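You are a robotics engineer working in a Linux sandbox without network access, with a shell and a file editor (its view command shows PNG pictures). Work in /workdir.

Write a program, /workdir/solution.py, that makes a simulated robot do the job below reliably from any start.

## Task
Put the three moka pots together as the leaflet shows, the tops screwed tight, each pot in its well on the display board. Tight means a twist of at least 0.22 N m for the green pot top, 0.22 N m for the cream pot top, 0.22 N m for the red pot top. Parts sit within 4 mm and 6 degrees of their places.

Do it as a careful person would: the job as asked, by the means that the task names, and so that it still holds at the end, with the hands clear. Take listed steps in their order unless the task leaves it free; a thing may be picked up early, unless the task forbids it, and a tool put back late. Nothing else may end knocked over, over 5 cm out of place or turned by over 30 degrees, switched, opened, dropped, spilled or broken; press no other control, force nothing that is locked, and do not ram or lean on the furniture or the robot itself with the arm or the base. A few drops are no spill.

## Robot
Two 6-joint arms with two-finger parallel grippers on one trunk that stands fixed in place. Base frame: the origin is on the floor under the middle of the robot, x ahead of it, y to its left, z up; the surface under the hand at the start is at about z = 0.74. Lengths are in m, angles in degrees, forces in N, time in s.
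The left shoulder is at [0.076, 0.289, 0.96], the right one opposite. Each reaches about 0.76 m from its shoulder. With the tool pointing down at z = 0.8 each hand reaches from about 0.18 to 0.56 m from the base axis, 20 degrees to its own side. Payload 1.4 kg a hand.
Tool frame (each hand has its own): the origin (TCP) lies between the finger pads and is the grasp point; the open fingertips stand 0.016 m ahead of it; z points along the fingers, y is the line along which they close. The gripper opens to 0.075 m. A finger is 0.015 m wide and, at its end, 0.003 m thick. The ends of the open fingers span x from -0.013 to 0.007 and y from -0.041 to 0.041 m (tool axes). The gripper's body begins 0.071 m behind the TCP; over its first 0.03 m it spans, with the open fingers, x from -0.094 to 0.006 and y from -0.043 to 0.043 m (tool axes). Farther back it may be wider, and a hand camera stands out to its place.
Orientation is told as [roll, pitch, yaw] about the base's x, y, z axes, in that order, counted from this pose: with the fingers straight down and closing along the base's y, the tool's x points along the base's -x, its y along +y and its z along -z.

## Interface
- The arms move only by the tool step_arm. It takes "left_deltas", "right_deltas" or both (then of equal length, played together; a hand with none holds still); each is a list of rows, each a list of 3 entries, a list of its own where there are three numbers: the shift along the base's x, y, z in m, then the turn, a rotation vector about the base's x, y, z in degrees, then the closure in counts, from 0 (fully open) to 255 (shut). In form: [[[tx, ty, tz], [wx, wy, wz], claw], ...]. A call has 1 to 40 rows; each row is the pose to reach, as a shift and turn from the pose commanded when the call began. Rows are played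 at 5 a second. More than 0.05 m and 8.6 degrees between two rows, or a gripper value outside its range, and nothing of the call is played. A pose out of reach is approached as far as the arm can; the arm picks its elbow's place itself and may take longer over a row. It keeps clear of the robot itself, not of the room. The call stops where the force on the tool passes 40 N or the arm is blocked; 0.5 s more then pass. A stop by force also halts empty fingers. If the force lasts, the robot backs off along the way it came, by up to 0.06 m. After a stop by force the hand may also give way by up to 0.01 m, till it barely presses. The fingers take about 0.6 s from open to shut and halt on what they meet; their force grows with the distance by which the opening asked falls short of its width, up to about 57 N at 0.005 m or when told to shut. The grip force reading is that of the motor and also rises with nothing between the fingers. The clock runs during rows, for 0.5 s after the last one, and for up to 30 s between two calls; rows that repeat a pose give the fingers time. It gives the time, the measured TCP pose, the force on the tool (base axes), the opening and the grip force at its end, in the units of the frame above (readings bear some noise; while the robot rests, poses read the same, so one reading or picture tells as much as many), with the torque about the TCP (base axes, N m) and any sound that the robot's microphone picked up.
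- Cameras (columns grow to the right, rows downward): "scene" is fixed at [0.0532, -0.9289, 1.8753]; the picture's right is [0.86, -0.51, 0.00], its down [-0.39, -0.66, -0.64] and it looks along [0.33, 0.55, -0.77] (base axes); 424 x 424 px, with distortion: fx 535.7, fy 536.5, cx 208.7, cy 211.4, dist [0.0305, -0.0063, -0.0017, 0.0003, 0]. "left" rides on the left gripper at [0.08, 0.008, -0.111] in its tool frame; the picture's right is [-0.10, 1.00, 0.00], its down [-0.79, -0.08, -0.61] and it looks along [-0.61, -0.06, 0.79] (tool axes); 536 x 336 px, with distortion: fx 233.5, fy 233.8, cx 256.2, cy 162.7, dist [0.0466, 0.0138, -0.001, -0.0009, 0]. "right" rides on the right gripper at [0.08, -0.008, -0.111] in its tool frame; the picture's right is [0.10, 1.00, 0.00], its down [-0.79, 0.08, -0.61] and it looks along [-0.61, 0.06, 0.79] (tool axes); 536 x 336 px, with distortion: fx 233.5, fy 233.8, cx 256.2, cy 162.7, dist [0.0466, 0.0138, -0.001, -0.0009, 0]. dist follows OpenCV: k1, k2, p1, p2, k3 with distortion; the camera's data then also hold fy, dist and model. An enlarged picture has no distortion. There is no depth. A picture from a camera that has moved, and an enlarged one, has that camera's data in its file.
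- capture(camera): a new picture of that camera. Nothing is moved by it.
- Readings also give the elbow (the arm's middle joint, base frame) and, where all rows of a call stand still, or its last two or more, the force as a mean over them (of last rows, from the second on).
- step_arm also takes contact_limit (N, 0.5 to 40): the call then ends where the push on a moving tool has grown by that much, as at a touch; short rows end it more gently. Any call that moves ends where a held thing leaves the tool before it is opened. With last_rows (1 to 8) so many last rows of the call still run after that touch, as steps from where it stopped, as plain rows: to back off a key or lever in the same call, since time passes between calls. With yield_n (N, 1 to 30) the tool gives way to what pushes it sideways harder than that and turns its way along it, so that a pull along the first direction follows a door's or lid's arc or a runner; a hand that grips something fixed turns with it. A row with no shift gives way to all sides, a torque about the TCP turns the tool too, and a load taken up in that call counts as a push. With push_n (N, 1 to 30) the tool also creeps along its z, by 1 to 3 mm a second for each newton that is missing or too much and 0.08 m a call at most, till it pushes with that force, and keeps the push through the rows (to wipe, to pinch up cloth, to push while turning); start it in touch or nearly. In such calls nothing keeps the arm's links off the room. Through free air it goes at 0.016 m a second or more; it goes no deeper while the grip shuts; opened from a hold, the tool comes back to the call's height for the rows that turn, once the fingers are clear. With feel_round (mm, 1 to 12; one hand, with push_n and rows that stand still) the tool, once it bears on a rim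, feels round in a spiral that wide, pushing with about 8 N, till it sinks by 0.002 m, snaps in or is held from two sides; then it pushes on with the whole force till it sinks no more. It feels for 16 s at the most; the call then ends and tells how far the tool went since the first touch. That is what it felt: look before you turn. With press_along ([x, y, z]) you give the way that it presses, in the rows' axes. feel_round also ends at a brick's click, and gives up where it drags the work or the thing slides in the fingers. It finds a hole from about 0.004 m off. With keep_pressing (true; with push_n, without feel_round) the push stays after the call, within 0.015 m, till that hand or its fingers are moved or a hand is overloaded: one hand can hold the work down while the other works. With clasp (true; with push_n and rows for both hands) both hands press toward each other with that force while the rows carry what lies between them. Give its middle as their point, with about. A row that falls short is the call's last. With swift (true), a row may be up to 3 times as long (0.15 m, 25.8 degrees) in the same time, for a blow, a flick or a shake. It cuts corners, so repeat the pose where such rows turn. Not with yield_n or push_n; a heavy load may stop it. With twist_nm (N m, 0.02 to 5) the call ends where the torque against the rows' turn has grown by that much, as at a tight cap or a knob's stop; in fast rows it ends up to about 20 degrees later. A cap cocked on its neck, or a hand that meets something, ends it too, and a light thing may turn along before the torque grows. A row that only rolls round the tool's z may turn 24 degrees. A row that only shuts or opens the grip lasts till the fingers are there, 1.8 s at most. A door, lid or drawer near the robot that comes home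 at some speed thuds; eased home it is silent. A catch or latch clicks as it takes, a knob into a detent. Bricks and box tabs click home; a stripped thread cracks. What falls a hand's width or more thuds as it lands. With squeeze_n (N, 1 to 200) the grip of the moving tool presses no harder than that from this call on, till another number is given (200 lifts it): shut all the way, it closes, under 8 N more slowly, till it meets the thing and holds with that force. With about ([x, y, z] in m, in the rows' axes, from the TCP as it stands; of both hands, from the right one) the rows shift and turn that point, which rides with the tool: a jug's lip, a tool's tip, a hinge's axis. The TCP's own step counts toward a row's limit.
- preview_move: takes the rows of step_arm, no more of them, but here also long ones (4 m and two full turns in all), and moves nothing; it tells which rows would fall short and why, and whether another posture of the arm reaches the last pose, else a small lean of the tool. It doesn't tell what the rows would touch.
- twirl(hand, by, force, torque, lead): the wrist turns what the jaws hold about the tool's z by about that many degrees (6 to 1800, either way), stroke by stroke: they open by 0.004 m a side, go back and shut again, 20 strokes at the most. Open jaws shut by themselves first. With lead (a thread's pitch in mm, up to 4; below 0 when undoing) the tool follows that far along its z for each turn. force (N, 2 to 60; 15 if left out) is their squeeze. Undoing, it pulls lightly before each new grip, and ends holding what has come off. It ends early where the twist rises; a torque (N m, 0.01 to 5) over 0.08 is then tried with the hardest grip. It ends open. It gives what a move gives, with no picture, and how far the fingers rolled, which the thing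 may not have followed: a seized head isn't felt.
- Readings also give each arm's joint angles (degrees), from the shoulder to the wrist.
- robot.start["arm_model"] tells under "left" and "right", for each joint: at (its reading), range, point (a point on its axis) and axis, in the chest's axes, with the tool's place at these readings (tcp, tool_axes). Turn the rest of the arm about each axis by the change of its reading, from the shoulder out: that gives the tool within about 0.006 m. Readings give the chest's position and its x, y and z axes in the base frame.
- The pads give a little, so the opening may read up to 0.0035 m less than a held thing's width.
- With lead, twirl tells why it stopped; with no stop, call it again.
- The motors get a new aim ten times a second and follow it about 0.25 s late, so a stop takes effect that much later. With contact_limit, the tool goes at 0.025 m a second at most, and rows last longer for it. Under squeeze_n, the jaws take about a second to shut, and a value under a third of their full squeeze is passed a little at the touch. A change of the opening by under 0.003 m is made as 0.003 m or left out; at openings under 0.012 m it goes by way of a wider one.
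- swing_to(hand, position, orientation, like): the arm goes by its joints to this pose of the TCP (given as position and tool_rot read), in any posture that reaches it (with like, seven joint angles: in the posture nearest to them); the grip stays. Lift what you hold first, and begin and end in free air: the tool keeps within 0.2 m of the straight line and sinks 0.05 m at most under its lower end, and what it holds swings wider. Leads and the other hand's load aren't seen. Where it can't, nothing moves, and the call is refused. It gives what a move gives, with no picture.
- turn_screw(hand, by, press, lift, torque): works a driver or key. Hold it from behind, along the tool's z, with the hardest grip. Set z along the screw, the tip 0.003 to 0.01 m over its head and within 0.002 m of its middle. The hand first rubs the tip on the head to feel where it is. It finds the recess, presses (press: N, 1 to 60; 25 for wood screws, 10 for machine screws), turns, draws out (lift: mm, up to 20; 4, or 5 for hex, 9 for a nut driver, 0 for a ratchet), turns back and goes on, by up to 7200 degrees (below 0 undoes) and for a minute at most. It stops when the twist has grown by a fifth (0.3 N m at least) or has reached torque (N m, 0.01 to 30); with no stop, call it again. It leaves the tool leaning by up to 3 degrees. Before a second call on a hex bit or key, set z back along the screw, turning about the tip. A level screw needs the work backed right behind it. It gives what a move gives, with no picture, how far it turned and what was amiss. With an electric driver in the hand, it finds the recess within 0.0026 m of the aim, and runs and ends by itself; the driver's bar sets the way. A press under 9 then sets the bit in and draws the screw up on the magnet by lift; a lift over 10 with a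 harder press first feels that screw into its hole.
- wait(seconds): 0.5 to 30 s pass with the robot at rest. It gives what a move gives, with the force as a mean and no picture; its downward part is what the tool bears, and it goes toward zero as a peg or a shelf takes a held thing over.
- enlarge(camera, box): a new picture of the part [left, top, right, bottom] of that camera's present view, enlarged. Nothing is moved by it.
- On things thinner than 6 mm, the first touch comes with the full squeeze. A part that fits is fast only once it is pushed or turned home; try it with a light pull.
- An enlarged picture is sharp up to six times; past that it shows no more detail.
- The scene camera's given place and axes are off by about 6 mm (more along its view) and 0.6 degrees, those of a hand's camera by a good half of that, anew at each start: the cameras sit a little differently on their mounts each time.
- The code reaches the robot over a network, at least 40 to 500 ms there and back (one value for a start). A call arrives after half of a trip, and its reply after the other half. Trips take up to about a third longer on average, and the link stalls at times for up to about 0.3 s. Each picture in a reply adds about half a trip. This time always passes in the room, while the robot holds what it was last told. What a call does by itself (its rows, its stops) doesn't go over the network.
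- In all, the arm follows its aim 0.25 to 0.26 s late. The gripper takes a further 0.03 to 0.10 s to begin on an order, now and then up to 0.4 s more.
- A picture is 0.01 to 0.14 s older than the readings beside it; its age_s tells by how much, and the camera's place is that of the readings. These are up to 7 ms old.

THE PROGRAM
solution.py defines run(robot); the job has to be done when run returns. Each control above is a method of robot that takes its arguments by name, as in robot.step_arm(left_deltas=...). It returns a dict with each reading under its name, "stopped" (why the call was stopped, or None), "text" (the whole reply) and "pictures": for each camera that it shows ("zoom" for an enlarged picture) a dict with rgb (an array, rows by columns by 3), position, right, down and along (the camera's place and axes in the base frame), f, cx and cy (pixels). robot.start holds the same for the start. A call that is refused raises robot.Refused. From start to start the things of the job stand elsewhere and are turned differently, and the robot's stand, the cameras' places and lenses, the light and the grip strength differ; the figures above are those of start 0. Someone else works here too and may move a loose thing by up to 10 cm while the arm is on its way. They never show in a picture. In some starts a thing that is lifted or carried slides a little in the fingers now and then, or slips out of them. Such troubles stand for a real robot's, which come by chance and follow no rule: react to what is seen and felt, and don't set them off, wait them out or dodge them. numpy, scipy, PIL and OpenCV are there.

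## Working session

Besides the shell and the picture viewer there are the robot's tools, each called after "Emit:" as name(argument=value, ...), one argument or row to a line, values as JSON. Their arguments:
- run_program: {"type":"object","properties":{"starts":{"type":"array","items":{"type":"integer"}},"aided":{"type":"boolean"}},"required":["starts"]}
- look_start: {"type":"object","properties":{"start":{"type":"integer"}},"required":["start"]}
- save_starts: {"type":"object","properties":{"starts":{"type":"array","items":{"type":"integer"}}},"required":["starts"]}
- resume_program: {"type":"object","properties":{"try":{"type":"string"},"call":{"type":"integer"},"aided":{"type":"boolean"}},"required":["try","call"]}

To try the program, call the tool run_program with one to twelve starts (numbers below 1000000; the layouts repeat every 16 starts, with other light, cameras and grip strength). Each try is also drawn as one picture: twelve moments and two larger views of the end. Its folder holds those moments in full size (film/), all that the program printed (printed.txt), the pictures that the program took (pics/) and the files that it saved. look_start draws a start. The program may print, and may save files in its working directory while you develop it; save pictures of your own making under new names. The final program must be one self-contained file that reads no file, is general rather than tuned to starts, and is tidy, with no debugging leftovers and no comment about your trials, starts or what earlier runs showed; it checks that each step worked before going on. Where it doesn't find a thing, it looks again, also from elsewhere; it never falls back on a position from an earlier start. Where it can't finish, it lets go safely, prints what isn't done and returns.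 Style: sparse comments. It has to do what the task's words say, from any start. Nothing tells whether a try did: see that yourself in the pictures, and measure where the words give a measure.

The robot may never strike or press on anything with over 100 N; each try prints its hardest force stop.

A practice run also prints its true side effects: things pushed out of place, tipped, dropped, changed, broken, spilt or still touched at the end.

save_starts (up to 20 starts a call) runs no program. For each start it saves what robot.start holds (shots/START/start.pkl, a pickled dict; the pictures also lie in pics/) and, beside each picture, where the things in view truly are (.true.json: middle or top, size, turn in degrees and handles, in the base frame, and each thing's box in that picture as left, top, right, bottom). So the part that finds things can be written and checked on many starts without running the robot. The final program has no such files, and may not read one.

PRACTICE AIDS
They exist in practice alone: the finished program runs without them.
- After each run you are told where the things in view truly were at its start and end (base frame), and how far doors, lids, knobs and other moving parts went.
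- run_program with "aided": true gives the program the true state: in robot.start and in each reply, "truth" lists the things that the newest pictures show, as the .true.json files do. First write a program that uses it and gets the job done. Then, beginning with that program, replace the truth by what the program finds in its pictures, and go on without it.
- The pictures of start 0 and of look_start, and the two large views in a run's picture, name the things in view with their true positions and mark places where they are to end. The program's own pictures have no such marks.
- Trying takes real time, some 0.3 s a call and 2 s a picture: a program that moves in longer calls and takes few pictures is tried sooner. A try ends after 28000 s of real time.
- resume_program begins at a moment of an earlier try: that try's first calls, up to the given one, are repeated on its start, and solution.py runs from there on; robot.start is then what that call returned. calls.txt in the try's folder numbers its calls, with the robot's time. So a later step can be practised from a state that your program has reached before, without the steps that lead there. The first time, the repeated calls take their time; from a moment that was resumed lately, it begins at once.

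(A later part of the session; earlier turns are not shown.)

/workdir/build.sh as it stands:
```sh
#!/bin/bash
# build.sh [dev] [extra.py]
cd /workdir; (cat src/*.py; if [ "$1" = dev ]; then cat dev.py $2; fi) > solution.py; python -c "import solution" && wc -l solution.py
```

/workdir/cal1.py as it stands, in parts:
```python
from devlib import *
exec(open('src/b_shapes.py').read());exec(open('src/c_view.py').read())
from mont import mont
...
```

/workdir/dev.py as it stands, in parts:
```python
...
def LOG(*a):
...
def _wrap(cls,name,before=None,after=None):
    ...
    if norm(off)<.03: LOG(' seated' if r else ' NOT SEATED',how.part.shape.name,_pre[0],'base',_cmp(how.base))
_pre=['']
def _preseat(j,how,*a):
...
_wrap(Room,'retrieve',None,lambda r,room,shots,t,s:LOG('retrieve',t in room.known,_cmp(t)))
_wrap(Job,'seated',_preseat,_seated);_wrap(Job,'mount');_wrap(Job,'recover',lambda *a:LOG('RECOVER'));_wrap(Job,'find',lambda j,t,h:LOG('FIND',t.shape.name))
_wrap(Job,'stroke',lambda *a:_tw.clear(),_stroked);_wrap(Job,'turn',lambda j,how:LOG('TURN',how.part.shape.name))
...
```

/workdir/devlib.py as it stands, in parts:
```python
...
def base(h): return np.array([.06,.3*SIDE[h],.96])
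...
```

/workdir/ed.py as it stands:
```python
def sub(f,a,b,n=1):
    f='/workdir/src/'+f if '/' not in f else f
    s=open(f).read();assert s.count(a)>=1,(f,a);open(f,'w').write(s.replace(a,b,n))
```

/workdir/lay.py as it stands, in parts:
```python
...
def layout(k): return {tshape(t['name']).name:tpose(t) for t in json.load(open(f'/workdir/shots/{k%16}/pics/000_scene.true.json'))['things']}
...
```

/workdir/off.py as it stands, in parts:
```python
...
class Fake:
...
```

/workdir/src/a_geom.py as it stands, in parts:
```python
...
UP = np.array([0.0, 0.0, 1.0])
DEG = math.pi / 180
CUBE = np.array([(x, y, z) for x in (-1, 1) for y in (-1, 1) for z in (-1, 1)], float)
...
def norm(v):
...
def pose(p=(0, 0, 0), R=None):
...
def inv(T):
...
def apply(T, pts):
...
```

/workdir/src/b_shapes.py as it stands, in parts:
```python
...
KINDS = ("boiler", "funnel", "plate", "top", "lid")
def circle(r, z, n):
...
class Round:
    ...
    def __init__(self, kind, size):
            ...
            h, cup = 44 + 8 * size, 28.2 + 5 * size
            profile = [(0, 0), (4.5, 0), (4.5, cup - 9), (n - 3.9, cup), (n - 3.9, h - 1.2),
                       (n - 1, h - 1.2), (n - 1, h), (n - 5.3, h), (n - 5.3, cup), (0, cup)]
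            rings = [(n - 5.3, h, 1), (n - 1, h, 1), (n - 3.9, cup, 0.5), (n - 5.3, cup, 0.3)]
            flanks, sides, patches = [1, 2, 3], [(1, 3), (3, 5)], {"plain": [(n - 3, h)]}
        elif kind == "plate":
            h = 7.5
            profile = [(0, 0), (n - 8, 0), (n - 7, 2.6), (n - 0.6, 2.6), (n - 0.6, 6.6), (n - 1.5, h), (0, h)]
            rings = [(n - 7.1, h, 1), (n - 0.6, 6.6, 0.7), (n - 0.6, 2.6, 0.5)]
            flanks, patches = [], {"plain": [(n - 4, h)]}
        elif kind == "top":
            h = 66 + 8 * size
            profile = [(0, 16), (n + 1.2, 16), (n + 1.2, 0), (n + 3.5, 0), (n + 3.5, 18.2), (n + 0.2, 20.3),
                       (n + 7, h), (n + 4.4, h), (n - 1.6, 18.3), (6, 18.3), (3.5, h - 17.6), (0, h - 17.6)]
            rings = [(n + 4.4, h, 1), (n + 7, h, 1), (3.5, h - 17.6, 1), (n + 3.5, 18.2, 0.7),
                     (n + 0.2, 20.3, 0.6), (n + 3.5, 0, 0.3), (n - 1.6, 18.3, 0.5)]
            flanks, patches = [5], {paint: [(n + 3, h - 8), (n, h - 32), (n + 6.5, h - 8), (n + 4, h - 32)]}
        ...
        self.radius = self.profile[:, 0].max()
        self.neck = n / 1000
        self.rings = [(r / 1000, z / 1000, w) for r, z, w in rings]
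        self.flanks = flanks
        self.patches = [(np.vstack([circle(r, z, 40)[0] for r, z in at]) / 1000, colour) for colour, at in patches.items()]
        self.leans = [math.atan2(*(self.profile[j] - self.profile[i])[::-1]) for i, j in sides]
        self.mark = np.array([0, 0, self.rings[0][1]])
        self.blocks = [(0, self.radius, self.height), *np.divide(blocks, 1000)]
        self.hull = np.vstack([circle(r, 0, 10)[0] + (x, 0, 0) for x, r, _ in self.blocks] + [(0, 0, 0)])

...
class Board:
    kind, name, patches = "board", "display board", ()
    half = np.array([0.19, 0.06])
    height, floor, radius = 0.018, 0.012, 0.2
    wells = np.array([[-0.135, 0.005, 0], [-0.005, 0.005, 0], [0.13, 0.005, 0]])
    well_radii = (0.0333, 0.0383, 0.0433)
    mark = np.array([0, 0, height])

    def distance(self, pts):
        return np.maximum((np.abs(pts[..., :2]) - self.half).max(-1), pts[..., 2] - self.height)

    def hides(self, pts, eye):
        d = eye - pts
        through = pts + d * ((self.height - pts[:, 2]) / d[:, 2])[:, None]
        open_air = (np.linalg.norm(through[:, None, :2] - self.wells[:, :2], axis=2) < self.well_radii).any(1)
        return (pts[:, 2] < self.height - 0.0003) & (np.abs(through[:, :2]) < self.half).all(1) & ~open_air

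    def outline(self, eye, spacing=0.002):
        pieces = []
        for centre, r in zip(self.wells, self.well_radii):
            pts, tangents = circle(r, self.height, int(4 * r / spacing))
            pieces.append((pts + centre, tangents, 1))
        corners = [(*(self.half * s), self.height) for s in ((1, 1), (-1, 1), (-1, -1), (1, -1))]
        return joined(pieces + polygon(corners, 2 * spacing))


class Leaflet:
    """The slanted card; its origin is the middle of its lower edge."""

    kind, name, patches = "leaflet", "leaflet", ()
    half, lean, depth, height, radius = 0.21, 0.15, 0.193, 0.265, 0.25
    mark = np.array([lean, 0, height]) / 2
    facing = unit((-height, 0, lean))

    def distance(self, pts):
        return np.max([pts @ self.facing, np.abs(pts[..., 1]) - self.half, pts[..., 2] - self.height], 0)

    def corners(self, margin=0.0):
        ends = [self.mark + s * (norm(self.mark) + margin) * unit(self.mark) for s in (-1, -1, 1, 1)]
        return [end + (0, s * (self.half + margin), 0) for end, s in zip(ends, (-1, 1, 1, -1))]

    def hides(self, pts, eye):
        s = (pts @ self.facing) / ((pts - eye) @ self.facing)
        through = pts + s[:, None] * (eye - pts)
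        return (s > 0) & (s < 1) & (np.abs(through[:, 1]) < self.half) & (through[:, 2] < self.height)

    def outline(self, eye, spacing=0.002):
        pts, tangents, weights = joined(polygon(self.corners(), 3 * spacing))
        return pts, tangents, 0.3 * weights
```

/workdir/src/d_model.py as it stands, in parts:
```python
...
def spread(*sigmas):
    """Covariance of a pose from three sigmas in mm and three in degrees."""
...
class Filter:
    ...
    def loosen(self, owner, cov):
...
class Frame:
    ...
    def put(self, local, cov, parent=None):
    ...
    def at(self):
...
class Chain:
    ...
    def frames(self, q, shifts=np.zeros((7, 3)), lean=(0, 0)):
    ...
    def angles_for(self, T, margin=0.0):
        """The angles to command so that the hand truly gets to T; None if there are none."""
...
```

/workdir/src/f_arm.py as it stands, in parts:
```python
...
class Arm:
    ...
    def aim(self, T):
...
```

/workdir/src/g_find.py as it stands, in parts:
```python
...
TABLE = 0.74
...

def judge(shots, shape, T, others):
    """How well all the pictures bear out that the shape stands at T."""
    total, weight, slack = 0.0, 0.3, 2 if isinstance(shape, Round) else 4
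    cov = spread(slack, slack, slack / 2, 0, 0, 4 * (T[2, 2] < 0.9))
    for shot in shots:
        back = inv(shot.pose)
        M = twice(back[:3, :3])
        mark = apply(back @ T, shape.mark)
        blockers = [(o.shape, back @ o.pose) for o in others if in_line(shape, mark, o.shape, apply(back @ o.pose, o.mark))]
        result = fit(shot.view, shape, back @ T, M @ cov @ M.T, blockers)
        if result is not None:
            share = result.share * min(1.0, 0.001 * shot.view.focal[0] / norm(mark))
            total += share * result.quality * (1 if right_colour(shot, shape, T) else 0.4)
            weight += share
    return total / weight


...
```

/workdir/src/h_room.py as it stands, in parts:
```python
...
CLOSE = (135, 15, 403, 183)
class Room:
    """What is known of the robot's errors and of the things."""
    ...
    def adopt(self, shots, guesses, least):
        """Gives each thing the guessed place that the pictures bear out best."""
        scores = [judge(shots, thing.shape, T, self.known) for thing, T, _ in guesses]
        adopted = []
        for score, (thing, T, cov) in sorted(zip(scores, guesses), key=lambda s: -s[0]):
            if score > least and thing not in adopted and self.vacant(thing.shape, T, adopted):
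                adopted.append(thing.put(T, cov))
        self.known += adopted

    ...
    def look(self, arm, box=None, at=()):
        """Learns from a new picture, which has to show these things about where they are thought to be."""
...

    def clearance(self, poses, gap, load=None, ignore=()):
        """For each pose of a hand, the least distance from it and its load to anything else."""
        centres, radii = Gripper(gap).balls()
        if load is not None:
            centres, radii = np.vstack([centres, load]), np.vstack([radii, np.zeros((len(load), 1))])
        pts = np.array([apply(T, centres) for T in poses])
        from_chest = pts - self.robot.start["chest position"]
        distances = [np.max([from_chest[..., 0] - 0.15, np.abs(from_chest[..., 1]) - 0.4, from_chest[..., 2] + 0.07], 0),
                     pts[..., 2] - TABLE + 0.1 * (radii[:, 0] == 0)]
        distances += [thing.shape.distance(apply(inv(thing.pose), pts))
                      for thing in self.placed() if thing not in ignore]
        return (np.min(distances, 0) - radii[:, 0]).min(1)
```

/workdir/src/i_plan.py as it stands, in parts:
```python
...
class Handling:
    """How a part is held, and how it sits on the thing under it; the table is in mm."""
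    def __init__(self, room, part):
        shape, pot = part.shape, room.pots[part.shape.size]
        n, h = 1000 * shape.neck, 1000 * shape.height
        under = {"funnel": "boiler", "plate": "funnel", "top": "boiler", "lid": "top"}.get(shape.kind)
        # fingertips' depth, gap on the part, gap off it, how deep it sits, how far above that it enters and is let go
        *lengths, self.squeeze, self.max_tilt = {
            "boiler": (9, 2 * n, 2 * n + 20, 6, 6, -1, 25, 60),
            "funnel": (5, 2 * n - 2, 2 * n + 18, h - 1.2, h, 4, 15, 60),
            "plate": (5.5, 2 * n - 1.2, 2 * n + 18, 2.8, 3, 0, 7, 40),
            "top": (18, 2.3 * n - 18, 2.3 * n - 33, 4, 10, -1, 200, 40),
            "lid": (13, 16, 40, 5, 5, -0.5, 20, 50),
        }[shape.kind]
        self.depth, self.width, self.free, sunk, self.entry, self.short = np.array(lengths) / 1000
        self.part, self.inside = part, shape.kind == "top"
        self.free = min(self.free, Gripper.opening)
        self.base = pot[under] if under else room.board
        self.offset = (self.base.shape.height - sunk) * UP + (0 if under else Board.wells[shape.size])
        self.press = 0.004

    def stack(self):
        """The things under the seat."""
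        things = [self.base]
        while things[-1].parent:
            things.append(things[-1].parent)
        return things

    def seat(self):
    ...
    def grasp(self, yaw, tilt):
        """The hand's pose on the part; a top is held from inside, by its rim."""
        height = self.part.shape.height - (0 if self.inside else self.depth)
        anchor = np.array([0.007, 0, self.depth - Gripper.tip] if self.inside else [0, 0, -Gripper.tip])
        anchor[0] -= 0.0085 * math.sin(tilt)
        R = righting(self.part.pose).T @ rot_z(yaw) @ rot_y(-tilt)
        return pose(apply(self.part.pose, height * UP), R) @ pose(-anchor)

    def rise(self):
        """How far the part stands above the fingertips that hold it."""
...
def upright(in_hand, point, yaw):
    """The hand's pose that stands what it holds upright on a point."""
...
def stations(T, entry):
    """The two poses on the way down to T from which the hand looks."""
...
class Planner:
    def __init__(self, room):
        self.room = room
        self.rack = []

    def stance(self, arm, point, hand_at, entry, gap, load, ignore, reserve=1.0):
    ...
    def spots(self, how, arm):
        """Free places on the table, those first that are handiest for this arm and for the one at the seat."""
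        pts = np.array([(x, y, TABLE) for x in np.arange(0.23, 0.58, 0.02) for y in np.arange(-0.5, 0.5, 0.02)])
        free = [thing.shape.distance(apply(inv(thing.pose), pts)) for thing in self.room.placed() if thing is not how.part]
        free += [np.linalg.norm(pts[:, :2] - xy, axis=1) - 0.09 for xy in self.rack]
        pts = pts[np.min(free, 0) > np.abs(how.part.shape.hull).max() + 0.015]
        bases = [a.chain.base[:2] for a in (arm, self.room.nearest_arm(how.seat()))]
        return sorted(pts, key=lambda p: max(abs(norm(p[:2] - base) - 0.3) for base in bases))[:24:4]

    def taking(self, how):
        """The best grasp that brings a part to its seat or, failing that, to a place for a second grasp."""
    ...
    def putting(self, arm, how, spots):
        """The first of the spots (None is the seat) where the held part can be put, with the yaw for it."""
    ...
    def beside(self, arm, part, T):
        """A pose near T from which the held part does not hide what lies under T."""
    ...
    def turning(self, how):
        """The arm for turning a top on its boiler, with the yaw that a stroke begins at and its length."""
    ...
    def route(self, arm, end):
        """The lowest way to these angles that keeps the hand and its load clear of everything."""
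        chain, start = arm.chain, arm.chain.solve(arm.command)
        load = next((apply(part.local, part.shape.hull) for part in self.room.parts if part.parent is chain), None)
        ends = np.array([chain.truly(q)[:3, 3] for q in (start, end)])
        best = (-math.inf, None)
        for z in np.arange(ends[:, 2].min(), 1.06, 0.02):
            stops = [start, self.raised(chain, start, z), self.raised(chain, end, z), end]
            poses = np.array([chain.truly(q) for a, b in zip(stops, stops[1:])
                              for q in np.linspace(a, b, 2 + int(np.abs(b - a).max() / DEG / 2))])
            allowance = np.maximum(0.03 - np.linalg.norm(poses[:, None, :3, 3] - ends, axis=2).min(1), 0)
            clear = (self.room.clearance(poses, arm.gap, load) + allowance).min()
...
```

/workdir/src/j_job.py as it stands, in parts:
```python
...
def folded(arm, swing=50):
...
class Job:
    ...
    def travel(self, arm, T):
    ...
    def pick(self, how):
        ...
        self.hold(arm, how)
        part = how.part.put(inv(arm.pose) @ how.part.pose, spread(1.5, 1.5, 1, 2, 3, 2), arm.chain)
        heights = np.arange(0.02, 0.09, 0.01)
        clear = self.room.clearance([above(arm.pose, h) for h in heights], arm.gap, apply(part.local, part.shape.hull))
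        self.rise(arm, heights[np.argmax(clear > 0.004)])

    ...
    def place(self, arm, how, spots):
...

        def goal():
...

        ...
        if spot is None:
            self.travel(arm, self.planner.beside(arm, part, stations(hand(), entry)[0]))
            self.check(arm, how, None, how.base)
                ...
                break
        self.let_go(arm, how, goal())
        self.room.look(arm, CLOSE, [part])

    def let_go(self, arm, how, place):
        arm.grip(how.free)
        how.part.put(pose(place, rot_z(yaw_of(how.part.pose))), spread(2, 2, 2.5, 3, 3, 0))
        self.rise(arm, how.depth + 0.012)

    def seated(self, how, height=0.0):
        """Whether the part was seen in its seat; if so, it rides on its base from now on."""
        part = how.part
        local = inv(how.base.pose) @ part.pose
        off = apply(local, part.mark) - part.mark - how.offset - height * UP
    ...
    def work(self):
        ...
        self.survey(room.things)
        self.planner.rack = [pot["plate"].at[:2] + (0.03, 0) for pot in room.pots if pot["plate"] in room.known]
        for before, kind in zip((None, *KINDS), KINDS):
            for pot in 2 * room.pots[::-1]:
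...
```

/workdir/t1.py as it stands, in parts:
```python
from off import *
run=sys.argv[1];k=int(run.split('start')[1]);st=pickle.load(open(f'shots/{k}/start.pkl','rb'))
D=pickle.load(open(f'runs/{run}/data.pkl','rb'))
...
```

View /workdir/tmp/a.png

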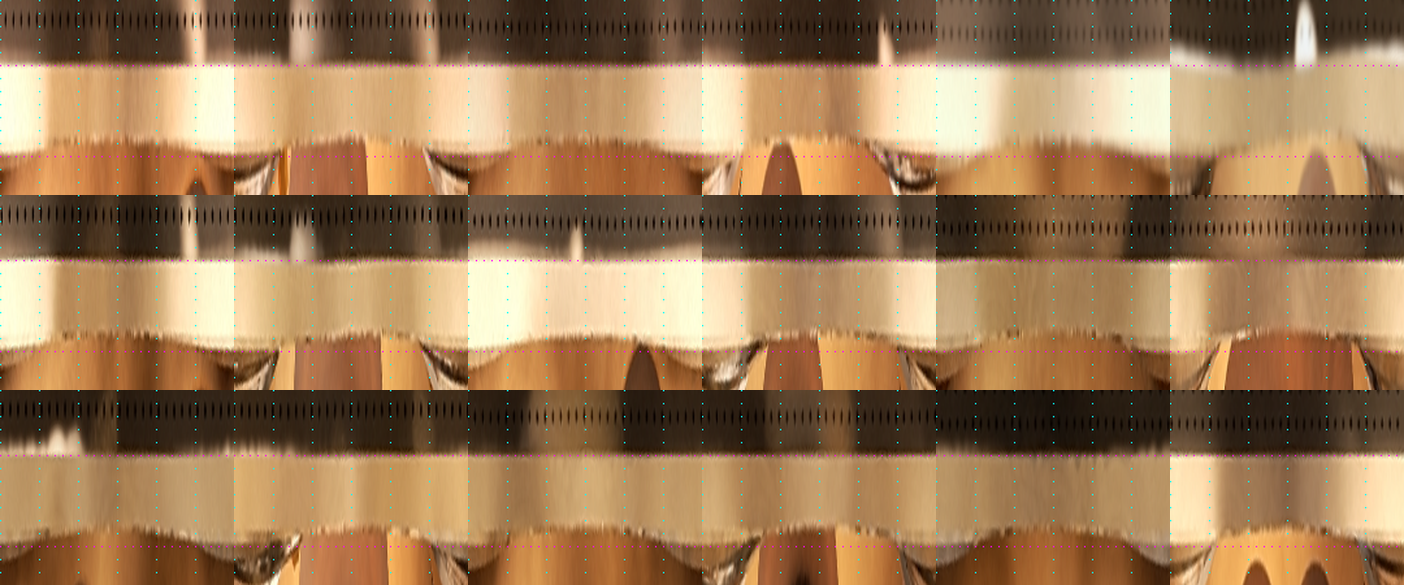

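```bash
cd /workdir && python - <<'E'
from ed import sub
sub('i_plan.py','''        self.part, self.inside = part, shape.kind == "top"
''','''        self.part, self.pot, self.board, self.inside = part, pot, room.board, shape.kind == "top"
''')
sub('i_plan.py','''        self.press = 0.004
''','''        self.press, self.tight = 0.004, False
''')
sub('i_plan.py','''        things = [self.base]
        while things[-1].parent:
            things.append(things[-1].parent)
        return things
''','''        return [self.board] + [part for part in self.pot.values() if isinstance(part.parent, Frame)]
''')
sub('i_plan.py','''        height = self.part.shape.height - (0 if self.inside else self.depth)
''','''        height = self.part.shape.height - (0 if self.inside else self.depth)
        if norm((self.part.at - self.seat())[:2]) < self.part.shape.radius:
            height = max(height, self.base.at[2] + self.base.shape.height + 0.001 - self.part.at[2])
''')
sub('i_plan.py','''        self.rack = []
''','''        self.rack = [pot["plate"].at[:2] + (0.03, 0) for pot in room.pots if pot["plate"] in room.known]
        feet = [apply(thing.pose, thing.shape.foot)[:, :2] for thing in room.known]
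        self.table = cv2.convexHull(np.vstack(feet).astype(np.float32))
''')
sub('i_plan.py','''        pts = np.array([(x, y, TABLE) for x in np.arange(0.23, 0.58, 0.02) for y in np.arange(-0.5, 0.5, 0.02)])
''','''        pts = np.array([(x, y, TABLE) for x in np.arange(0.23, 0.6, 0.015) for y in np.arange(-0.55, 0.55, 0.015)])
        inside = np.array([cv2.pointPolygonTest(self.table, p[:2], True) for p in pts])
''')
sub('i_plan.py','''        pts = pts[np.min(free, 0) > np.abs(how.part.shape.hull).max() + 0.015]
''','''        pts = pts[(np.min(free, 0) > how.part.shape.radius + 0.015) & (inside > how.part.shape.radius - 0.01)]
''')
sub('b_shapes.py','''        self.hull = np''','''        self.foot = circle(self.neck, 0, 8)[0]
        self.hull = np''')
sub('b_shapes.py','''    mark = np.array([0, 0, height])
''','''    mark, foot = np.array([0, 0, height]), CUBE * (*half, 0)
''')
sub('b_shapes.py','''    mark = np.array([lean, 0, height]) / 2
''','''    mark, foot = np.array([lean, 0, height]) / 2, (CUBE + (1, 0, 0)) * (lean / 2, half, 0)
''')
sub('b_shapes.py','''[(n - 7.1, h, 1), (n - 0.6, 6.6, 0.7), (n - 0.6, 2.6, 0.5)]''','''[(n - 7.1, h, 0.6), (n - 0.6, 6.6, 1), (n - 0.6, 2.6, 0.8)]''')
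sub('j_job.py','''        self.planner.rack = [pot["plate"].at[:2] + (0.03, 0) for pot in room.pots if pot["plate"] in room.known]
''','''        self.planner.note_table()
''')
sub('i_plan.py','''        self.rack = [pot''','''        self.rack, self.table = [], None

    def note_table(self):
        """The table is known to reach as far as things stand on it; the rack is where the plates begin."""
        room = self.room
        self.rack = [pot''')
E
cat > t8.py <<'E'
# offline planner test with true places
from off import *
from lay import layout
import os
LEAF=pickle.load(open('tmp/leaf.pkl','rb'))
for k in map(int,sys.argv[1:]):
    room=Room(Fake(pickle.load(open(f'shots/{k}/start.pkl','rb'))));tr=layout(k);P=Planner(room);Z=np.zeros((6,6));t0=time.time()
    room.known=[t.put(tr[t.shape.name],Z) for t in [room.board]+room.parts]+[room.leaflet.put(LEAF[k],Z)]
    P.note_table();out=[]
    def go(a,T):
        try: r=P.route(a,a.chain.angles_for(T))
        except Trouble as e: return '!ROUTE'
        return ''
    for kind in KINDS:
        for pot in room.pots[::-1]:
            part=pot[kind];how=Handling(room,part)
            for _ in range(3):
                try: p=P.taking(how)
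                except Trouble as e: out.append('FAIL '+part.shape.name);break
                a=p.arm;a.command=a.chain.frames(folded(a))[6];a.gap=how.free;G=how.grasp(p.yaw,p.tilt)
                s=go(a,stations(G,how.depth)[0]);a.command=a.aim(stations(G,how.depth)[1]);part.put(inv(G)@part.pose,Z,a.chain);a.gap=how.width
                sp=P.spots(how,a);spot,yaw=P.putting(a,how,[None,*sp])
                try: P.putting(a,how,sp)
                except Trouble: s+='!NOSPOT'
                pt=how.seat() if spot is None else spot;H=upright(part.local,pt,yaw);s+=go(a,stations(H,how.entry*(spot is None))[0])
                out.append('%s%d:%s%.0f/%.0f%s%s'%(kind[0],part.shape.size,a.name[0].upper(),p.tilt/DEG,p.cost-p.tilt/DEG,'' if spot is None else '@%.2f,%.2f'%tuple(spot[:2]),s))
                part.put(H@part.local,Z)
                if spot is None: break
            part.put(pose(how.offset-(kind=='top')*.006*UP),Z,how.base)
            if kind=='top': a,y,s=P.turning(how);out.append('(%s%.0f r%.2f)'%(a.name[0],s/DEG,norm((part.at-a.chain.base)[:2])))
    print(k,'%.0fs'%(time.time()-t0),*out,flush=True)
E
(python t8.py 0 1 2 3 4 5 6 7 > tmp/t8a.txt 2>&1 &); python t8.py 8 9 10 11 12 13 14 15 > tmp/t8b.txt 2>&1; sleep 10; cat tmp/t8a.txt tmp/t8b.txt
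```

```text
0 18s b2:L55/4 b1:R15/1 b0:L25/3 f2:R20/0 f1:L25/3 f0:R30/2 p2:R0/3 p1:R0/5 p0:R0/8 t2:R20/3 (r200 r0.29) t1:R0/0 (r200 r0.34) t0:R15/2 (r200 r0.41) l2:L50/16 l1:L30/0 l0:R5/0
1 20s b2:L35/1 b1:L10/4 b0:L0/0 f2:R25/3 f1:L30/3 f0:R20/3!NOSPOT p2:R0/7 p1:R0/10 p0:L0/14 t2:R10/1 (r200 r0.28) t1:R0/0 (r200 r0.36) t0:R15/0!NOSPOT (l200 r0.36) l2:L35/1 l1:L15/0 l0:R0/13!NOSPOT
2 20s b2:L15/1 b1:L0/5 b0:L0/8 f2:R0/21 f1:L15/4 f0:R15/0!NOSPOT p2:R0/2 p1:R0/4 p0:L0/0 t2:R10/0 (r200 r0.25) t1:R0/0 (r200 r0.36) t0:R15/0!NOSPOT (l200 r0.30) l2:L25/0 l1:L0/7 l0:R15/2!NOSPOT
3 21s b2:L35/2 b1:L0/13 b0:L0/14 f2:R25/0 f1:L35/0 f0:R20/0 p2:R0/6 p1:R0/8 p0:R15/0 t2:R30/2 (r200 r0.31) t1:R0/0 (r200 r0.37) t0:R10/3!NOSPOT (l200 r0.40) l2:L50/3 l1:L20/1 l0:R15/0
4 23s b2:L40/5 b1:R0/14 b0:L15/2 f2:R15/7 f1:R25/1 f0:R0/11 p2:R0/3 p1:R0/4 p0:R0/11 t2:R15/3 (r200 r0.25) t1:R0/0 (r200 r0.30) t0:R0/2 (r200 r0.38) l2:L50/8 l1:L20/14 l0:R5/0
5 21s b2:L40/0 b1:L0/14 b0:L5/0 f2:L40/5 f1:R20/4 f0:R15/1 p2:R0/4 p1:R0/3 p0:R0/9 t2:R15/4 (r200 r0.30) t1:R0/0 (r200 r0.34) t0:R5/5 (l200 r0.38) l2:L45/1 l1:L15/14 l0:R5/2
6 21s b2:L40/0 b1:L15/0 b0:L0/0 f2:R15/2 f1:R30/1 f0:R15/2 p2:R0/4 p1:R0/3 p0:R10/0 t2:R5/2 (r200 r0.29) t1:R0/0 (r200 r0.34) t0:R5/2 (l200 r0.39) l2:L40/13 l1:L20/2 l0:R0/8
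7 19s b2:L25/0 b1:L0/2 b0:L0/0 f2:L30/0 f1:L20/0 f0:R5/0 p2:R0/2 p1:R0/0 p0:L0/9 t2:R0/0 (r200 r0.23) t1:R0/0 (r200 r0.32) t0:R5/0!NOSPOT (l200 r0.33) l2:L30/3 l1:L0/9 l0:R0/8
8 19s b2:L15/3 b1:L0/3 b0:L0/0 f2:L20/3 f1:L0/12 f0:R15/0!NOSPOT p2:R0/2 p1:R0/4 p0:L0/0 t2:R0/0 (r200 r0.29) t1:R0/0 (r200 r0.37) t0:R15/2!NOSPOT (l200 r0.29) l2:L25/4 l1:L0/5 l0:R15/7!NOSPOT
9 17s b2:L0/0 b1:L0/0 b0:L0/21 f2:R20/4 f1:L0/13 f0:R30/0 p2:R0/2 p1:R5/1 p0:L0/0 t2:R0/0 (r200 r0.31) t1:R0/9 (l200 r0.29) t0:R30/1 (l200 r0.22) l2:L5/0 l1:L0/4 l0:R30/13
10 17s b2:L0/0 b1:L40/7 b0:L40/8 f2:R20/1 f1:L20/1 f0:R15/0 p2:R0/3 p1:R0/6 p0:R0/11 t2:R20/4 (r200 r0.38) t1:R0/0 (r200 r0.30) t0:R0/1 (r200 r0.26) l2:L5/0 l1:L20/11 l0:R0/0
11 23s b2:L30/0 b1:L5/0 b0:L5/0 f2:R25/2 f1:L30/2 f0:R15/4 p2:R0/5 p1:R0/9 p0:L15/2 t2:R10/5 (r200 r0.32) t1:R0/0 (r200 r0.38) t0:R10/6!NOSPOT (l200 r0.34) l2:L35/1 l1:L10/8 l0:R15/1
12 20s b2:L5/0 b1:L0/3 b0:L20/9 f2:L10/0 f1:L0/4 f0:L15/9 p2:R0/2 p1:L0/0 p0:L0/0 t2:R10/3 (r200 r0.29) t1:R0/2 (l200 r0.32) t0:R20/1 (l200 r0.23) l2:L15/0!NOSPOT l1:L0/0 l0:R20/8
13 22s b2:L40/0 b1:L0/15 b0:L15/3 f2:R15/4 f1:R30/3 f0:R0/9 p2:R0/3 p1:R0/3 p0:R0/11 t2:R15/4 (r200 r0.25) t1:R0/0 (r200 r0.30) t0:R0/3 (l200 r0.39) l2:L45/1 l1:R15/2 l0:R0/2
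14 20s b2:L0/15 b1:L5/1 b0:L25/1 f2:L20/0 f1:L20/1 f0:R25/1 p2:R0/8 p1:L0/9 p0:L0/3 t2:R0/0 (r200 r0.35) t1:R0/10 (l200 r0.38) t0:R25/3 (l200 r0.30) l2:L20/4 l1:L0/5 l0:R25/14
15 24s b2:L15/0 b1:L0/0 b0:L0/15 f2:L30/3 f1:L20/3 f0:R25/5 p2:R0/11 p1:L0/12 p0:L5/2 t2:R20/2 (r200 r0.36) t1:R0/11 (l200 r0.39) t0:R30/0 (l200 r0.31) l2:L30/0 l1:L0/4 l0:R30/0
```

```bash
cd /workdir && python - <<'E'
from ed import sub
sub('i_plan.py','''        """Free places on the table, those first that are handiest for this arm and for the one at the seat."""''','''        """Free places on the table: some that suit this arm and the one at the seat, then some for this arm alone."""''')
sub('i_plan.py','''        return sorted(pts, key=lambda p: max(abs(norm(p[:2] - base) - 0.3) for base in bases))[:24:4]
''','''        return [spot for some in (bases, bases[:1])
                for spot in sorted(pts, key=lambda p: max(abs(norm(p[:2] - base) - 0.3) for base in some))[:42:7]]
''')
sub('g_find.py','''def judge(shots, shape, T, others):
    """How well all the pictures bear out that the shape stands at T."""
    total, weight, slack = 0.0, 0.3, 2 if isinstance(shape, Round) else 4
''','''def judge(shots, shape, T, others, slack):
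    """How well all the pictures bear out that the shape stands at T, give or take some mm."""
    total, weight = 0.0, 0.3
''')
sub('h_room.py','''judge(shots, thing.shape, T, self.known) for''','''judge(shots, thing.shape, T, self.known, 4 if thing is self.board else 2) for''')
sub('j_job.py','''        self.let_go(arm, how, goal())
        self.room.look(arm, CLOSE, [part])
''','''        self.let_go(arm, how, goal())
        self.room.look(arm, CLOSE, [part])
        if spot is None and not self.seated(how):
            self.second_look(arm, how)

    def second_look(self, arm, how):
        """Looks at a part from another side, which tells how far it is from the camera."""
        self.rise(arm, 0.04)
        self.travel(arm, self.planner.beside(arm, None, arm.pose))
        self.room.estimate.loosen(how.part, spread(2, 2, 2, 1, 1, 0))
        self.room.look(arm, at=[how.part])
''')
E
grep -n "def beside" -A10 src/i_plan.py
```

```text
135:    def beside(self, arm, part, T):
136-        """A pose near T from which the held part does not hide what lies under T."""
137-        load = apply(part.local, part.shape.hull)
138-        for side, back in ((0.1, 0.03), (0.12, 0.08), (0.07, 0)):
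139-            for aside in sorted((T @ pose((0, y, back)) for y in (-side, side)), key=lambda P: norm(P[:3, 3] - arm.pose[:3, 3])):
140-                if arm.chain.angles_for(aside, MARGIN) is not None and self.room.clearance([aside], arm.gap, load)[0] > 0.025:
141-                    return aside
142-        return T
143-
144-    def turning(self, how):
145-        """The arm for turning a top on its boiler, with the yaw that a stroke begins at and its length."""
```

```bash
cd /workdir && python - <<'E'
from ed import sub
sub('i_plan.py','''    def beside(self, arm, part, T):
        """A pose near T from which the held part does not hide what lies under T."""
        load = apply(part.local, part.shape.hull)
''','''    def beside(self, arm, T):
        """A pose near T from which what lies under T is seen from the side, past any held part."""
        load = self.room.load(arm)
''')
sub('i_plan.py','''        load = next((apply(part.local, part.shape.hull) for part in self.room.parts if part.parent is chain), None)
''','''        load = self.room.load(arm)
''')
sub('h_room.py','''    def clearance(''','''    def load(self, arm):
        return next((apply(part.local, part.shape.hull) for part in self.parts if part.parent is arm.chain), None)

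    def clearance(''')
sub('j_job.py','beside(arm, None, ','beside(arm, ')
sub('j_job.py','beside(arm, part, ','beside(arm, ')
sub('j_job.py','''        part = how.part.put(inv''','''        how.part.put(inv''')
sub('j_job.py','''arm.gap, apply(part.local, part.shape.hull))''','''arm.gap, self.room.load(arm))''')
sub('/workdir/dev.py',"_wrap(Job,'recover',lambda *a:LOG('RECOVER'))","_wrap(Job,'recover',_recov)")
sub('/workdir/dev.py',"_pre=['']","""_pre=[''];_rc={}
def _recov(j,how,last):
    LOG('RECOVER');_rc[how.part]=_rc.get(how.part,0)+1
    if _rc[how.part]>=3 or sum(_rc.values())>8: raise RuntimeError('dev abort')""")
E
./build.sh dev
```

```text
1708 solution.py
```

Emit:
run_program(
  starts=[39,33,36],
  aided=true,
)

```text
start 39: the program ran to its end; ended at 1044 s after 626 calls; force stops 0; side effects: none; picture: runs/021_start39/film.png
truly, at the start (base frame, m): beech display board middle [0.275, -0.072, 0.749], turned -94.0 degrees; small boiler middle [0.43, 0.15, 0.766], turned -70.0 degrees; small coffee funnel middle [0.479, -0.171, 0.768], turned -99.0 degrees; small filter plate middle [0.431, -0.001, 0.762], turned -99.0 degrees; green pot lid middle [0.256, -0.494, 0.754], turned 106.0 degrees; medium boiler middle [0.344, 0.286, 0.77], turned 150.0 degrees; medium coffee funnel middle [0.536, 0.084, 0.766], turned 102.0 degrees; medium filter plate middle [0.418, -0.08, 0.762], turned -99.0 degrees; cream pot lid middle [0.301, 0.397, 0.754], turned 118.0 degrees; large boiler middle [0.473, 0.315, 0.774], turned 108.0 degrees; large coffee funnel middle [0.541, 0.167, 0.77], turned -164.0 degrees; large filter plate middle [0.406, -0.159, 0.762], turned -99.0 degrees; red pot lid middle [0.441, 0.436, 0.754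], turned 72.0 degrees; green pot top middle [0.393, -0.517, 0.773], turned -111.0 degrees; cream pot top middle [0.308, -0.375, 0.777], turned -180.0 degrees; red pot top middle [0.465, -0.3, 0.781], turned -1.0 degrees
truly, at the end (base frame, m): beech display board middle [0.274, -0.073, 0.749], turned -95.0 degrees; small boiler middle [0.289, 0.061, 0.778], turned -135.0 degrees; green pot lid middle [0.289, 0.062, 0.869], turned 118.0 degrees; medium boiler middle [0.281, -0.068, 0.782], turned 152.0 degrees; cream pot lid middle [0.281, -0.068, 0.885], turned 139.0 degrees; large boiler middle [0.269, -0.204, 0.786], turned -45.0 degrees; red pot lid middle [0.269, -0.204, 0.901], turned -14.0 degrees; green pot top middle [0.289, 0.05, 0.827], turned -92.0 degrees; cream pot top middle [0.281, -0.079, 0.839], turned -91.0 degrees; red pot top middle [0.268, -0.215, 0.851], turned -92.0 degrees
all three pots are put together

start 33: the program ran to its end; ended at 364 s after 189 calls; force stops 0; side effects: mo medium funnel is still touched; picture: runs/021_start33/film.png
truly, at the start (base frame, m): beech display board middle [0.323, -0.068, 0.749], turned -92.0 degrees; small boiler middle [0.308, 0.346, 0.766], turned -130.0 degrees; small coffee funnel middle [0.57, -0.132, 0.768], turned -81.0 degrees; small filter plate middle [0.473, 0.015, 0.762], turned -81.0 degrees; green pot lid middle [0.293, -0.462, 0.754], turned 10.0 degrees; medium boiler middle [0.521, 0.142, 0.77], turned 164.0 degrees; medium coffee funnel middle [0.573, 0.027, 0.766], turned -81.0 degrees; medium filter plate middle [0.485, -0.064, 0.762], turned -81.0 degrees; cream pot lid middle [0.326, 0.207, 0.754], turned 99.0 degrees; large boiler middle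 [0.644, 0.191, 0.774], turned 92.0 degrees; large coffee funnel middle [0.558, -0.053, 0.776], turned -81.0 degrees; large filter plate middle [0.497, -0.143, 0.762], turned -81.0 degrees; red pot lid middle [0.548, 0.307, 0.754], turned 36.0 degrees; green pot top middle [0.561, -0.25, 0.773], turned -7.0 degrees; cream pot top middle [0.313, -0.339, 0.777], turned 9.0 degrees; red pot top middle [0.518, -0.401, 0.781], turned -128.0 degrees
truly, at the end (base frame, m): beech display board middle [0.324, -0.068, 0.749], turned -92.0 degrees; small boiler middle [0.334, 0.067, 0.778], turned 179.0 degrees; small coffee funnel middle [0.57, -0.132, 0.768], turned -81.0 degrees; small filter plate middle [0.473, 0.015, 0.762], turned -81.0 degrees; green pot lid middle [0.293, -0.462, 0.754], turned 10.0 degrees; medium boiler middle [0.329, -0.063, 0.782], turned 130.0 degrees; medium coffee funnel middle [0.259, -0.032, 0.902], turned -74.0 degrees; medium filter plate middle [0.485, -0.064, 0.762], turned -81.0 degrees; cream pot lid middle [0.326, 0.207, 0.754], turned 99.0 degrees; large boiler middle [0.324, -0.197, 0.786], turned 40.0 degrees; large coffee funnel middle [0.322, -0.196, 0.795], turned -86.0 degrees; large filter plate middle [0.497, -0.143, 0.762], turned -81.0 degrees; red pot lid middle [0.548, 0.307, 0.754], turned 36.0 degrees; green pot top middle [0.561, -0.25, 0.773], turned -7.0 degrees; cream pot top middle [0.313, -0.339, 0.777], turned 9.0 degrees; red pot top middle [0.518, -0.401, 0.781], turned -128.0 degrees
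medium funnel: the medium funnel is not where it was
medium funnel: a pose is out of the right arm's reach
medium funnel: a pose is out of the right arm's reach
m, pot[kind]), 3)
    ~~~~~~~~~~~~^^^^^^^^^^^^^^^^^^^^^^^^^^^^^^
  File "solution.py", line 1599, in attempt
    self.recover(how, left == 1)
    ~~~~~~~~~~~~^^^^^^^^^^^^^^^^
  File "solution.py", line 1657, in g
    if before: before(*a,**k)
               ~~~~~~^^^^^^^^
  File "solution.py", line 1688, in _recov
    if _rc[how.part]>=3 or sum(_rc.values())>8: raise RuntimeError('dev abort')
                                                ^^^^^^^^^^^^^^^^^^^^^^^^^^^^^^^
RuntimeError: dev abort

start 36: the program ran to its end; ended at 1229 s after 691 calls; force stops 0; side effects: none; picture: runs/021_start36/film.png
truly, at the start (base frame, m): beech display board middle [0.304, -0.147, 0.749], turned -91.0 degrees; small boiler middle [0.521, 0.077, 0.766], turned -86.0 degrees; small coffee funnel middle [0.535, -0.191, 0.768], turned -92.0 degrees; small filter plate middle [0.467, -0.029, 0.762], turned -92.0 degrees; green pot lid middle [0.396, -0.614, 0.754], turned -80.0 degrees; medium boiler middle [0.299, 0.13, 0.77], turned -48.0 degrees; medium coffee funnel middle [0.541, -0.031, 0.772], turned -92.0 degrees; medium filter plate middle [0.464, -0.109, 0.762], turned -92.0 degrees; cream pot lid middle [0.305, 0.3, 0.754], turned -180.0 degrees; large boiler middle [0.421, 0.189, 0.774], turned -88.0 degrees; large coffee funnel middle [0.538, -0.111, 0.776], turned -92.0 degrees; large filter plate middle [0.461, -0.189, 0.762], turned -92.0 degrees; red pot lid middle [0.472, 0.331, 0.754], turned 97.0 degrees; green pot top middle [0.462, -0.324, 0.773], turned -32.0 degrees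; cream pot top middle [0.315, -0.439, 0.777], turned 168.0 degrees; red pot top middle [0.535, -0.494, 0.781], turned -71.0 degrees
truly, at the end (base frame, m): beech display board middle [0.303, -0.146, 0.749], turned -91.0 degrees; small boiler middle [0.31, -0.011, 0.778], turned -171.0 degrees; green pot lid middle [0.309, -0.012, 0.869], turned 13.0 degrees; medium boiler middle [0.308, -0.14, 0.782], turned -115.0 degrees; cream pot lid middle [0.309, -0.14, 0.885], turned 77.0 degrees; large boiler middle [0.304, -0.276, 0.786], turned -158.0 degrees; red pot lid middle [0.304, -0.276, 0.901], turned 54.0 degrees; green pot top middle [0.31, -0.022, 0.827], turned -90.0 degrees; cream pot top middle [0.308, -0.151, 0.839], turned -90.0 degrees; red pot top middle [0.303, -0.287, 0.851], turned -90.0 degrees
all three pots are put together
```

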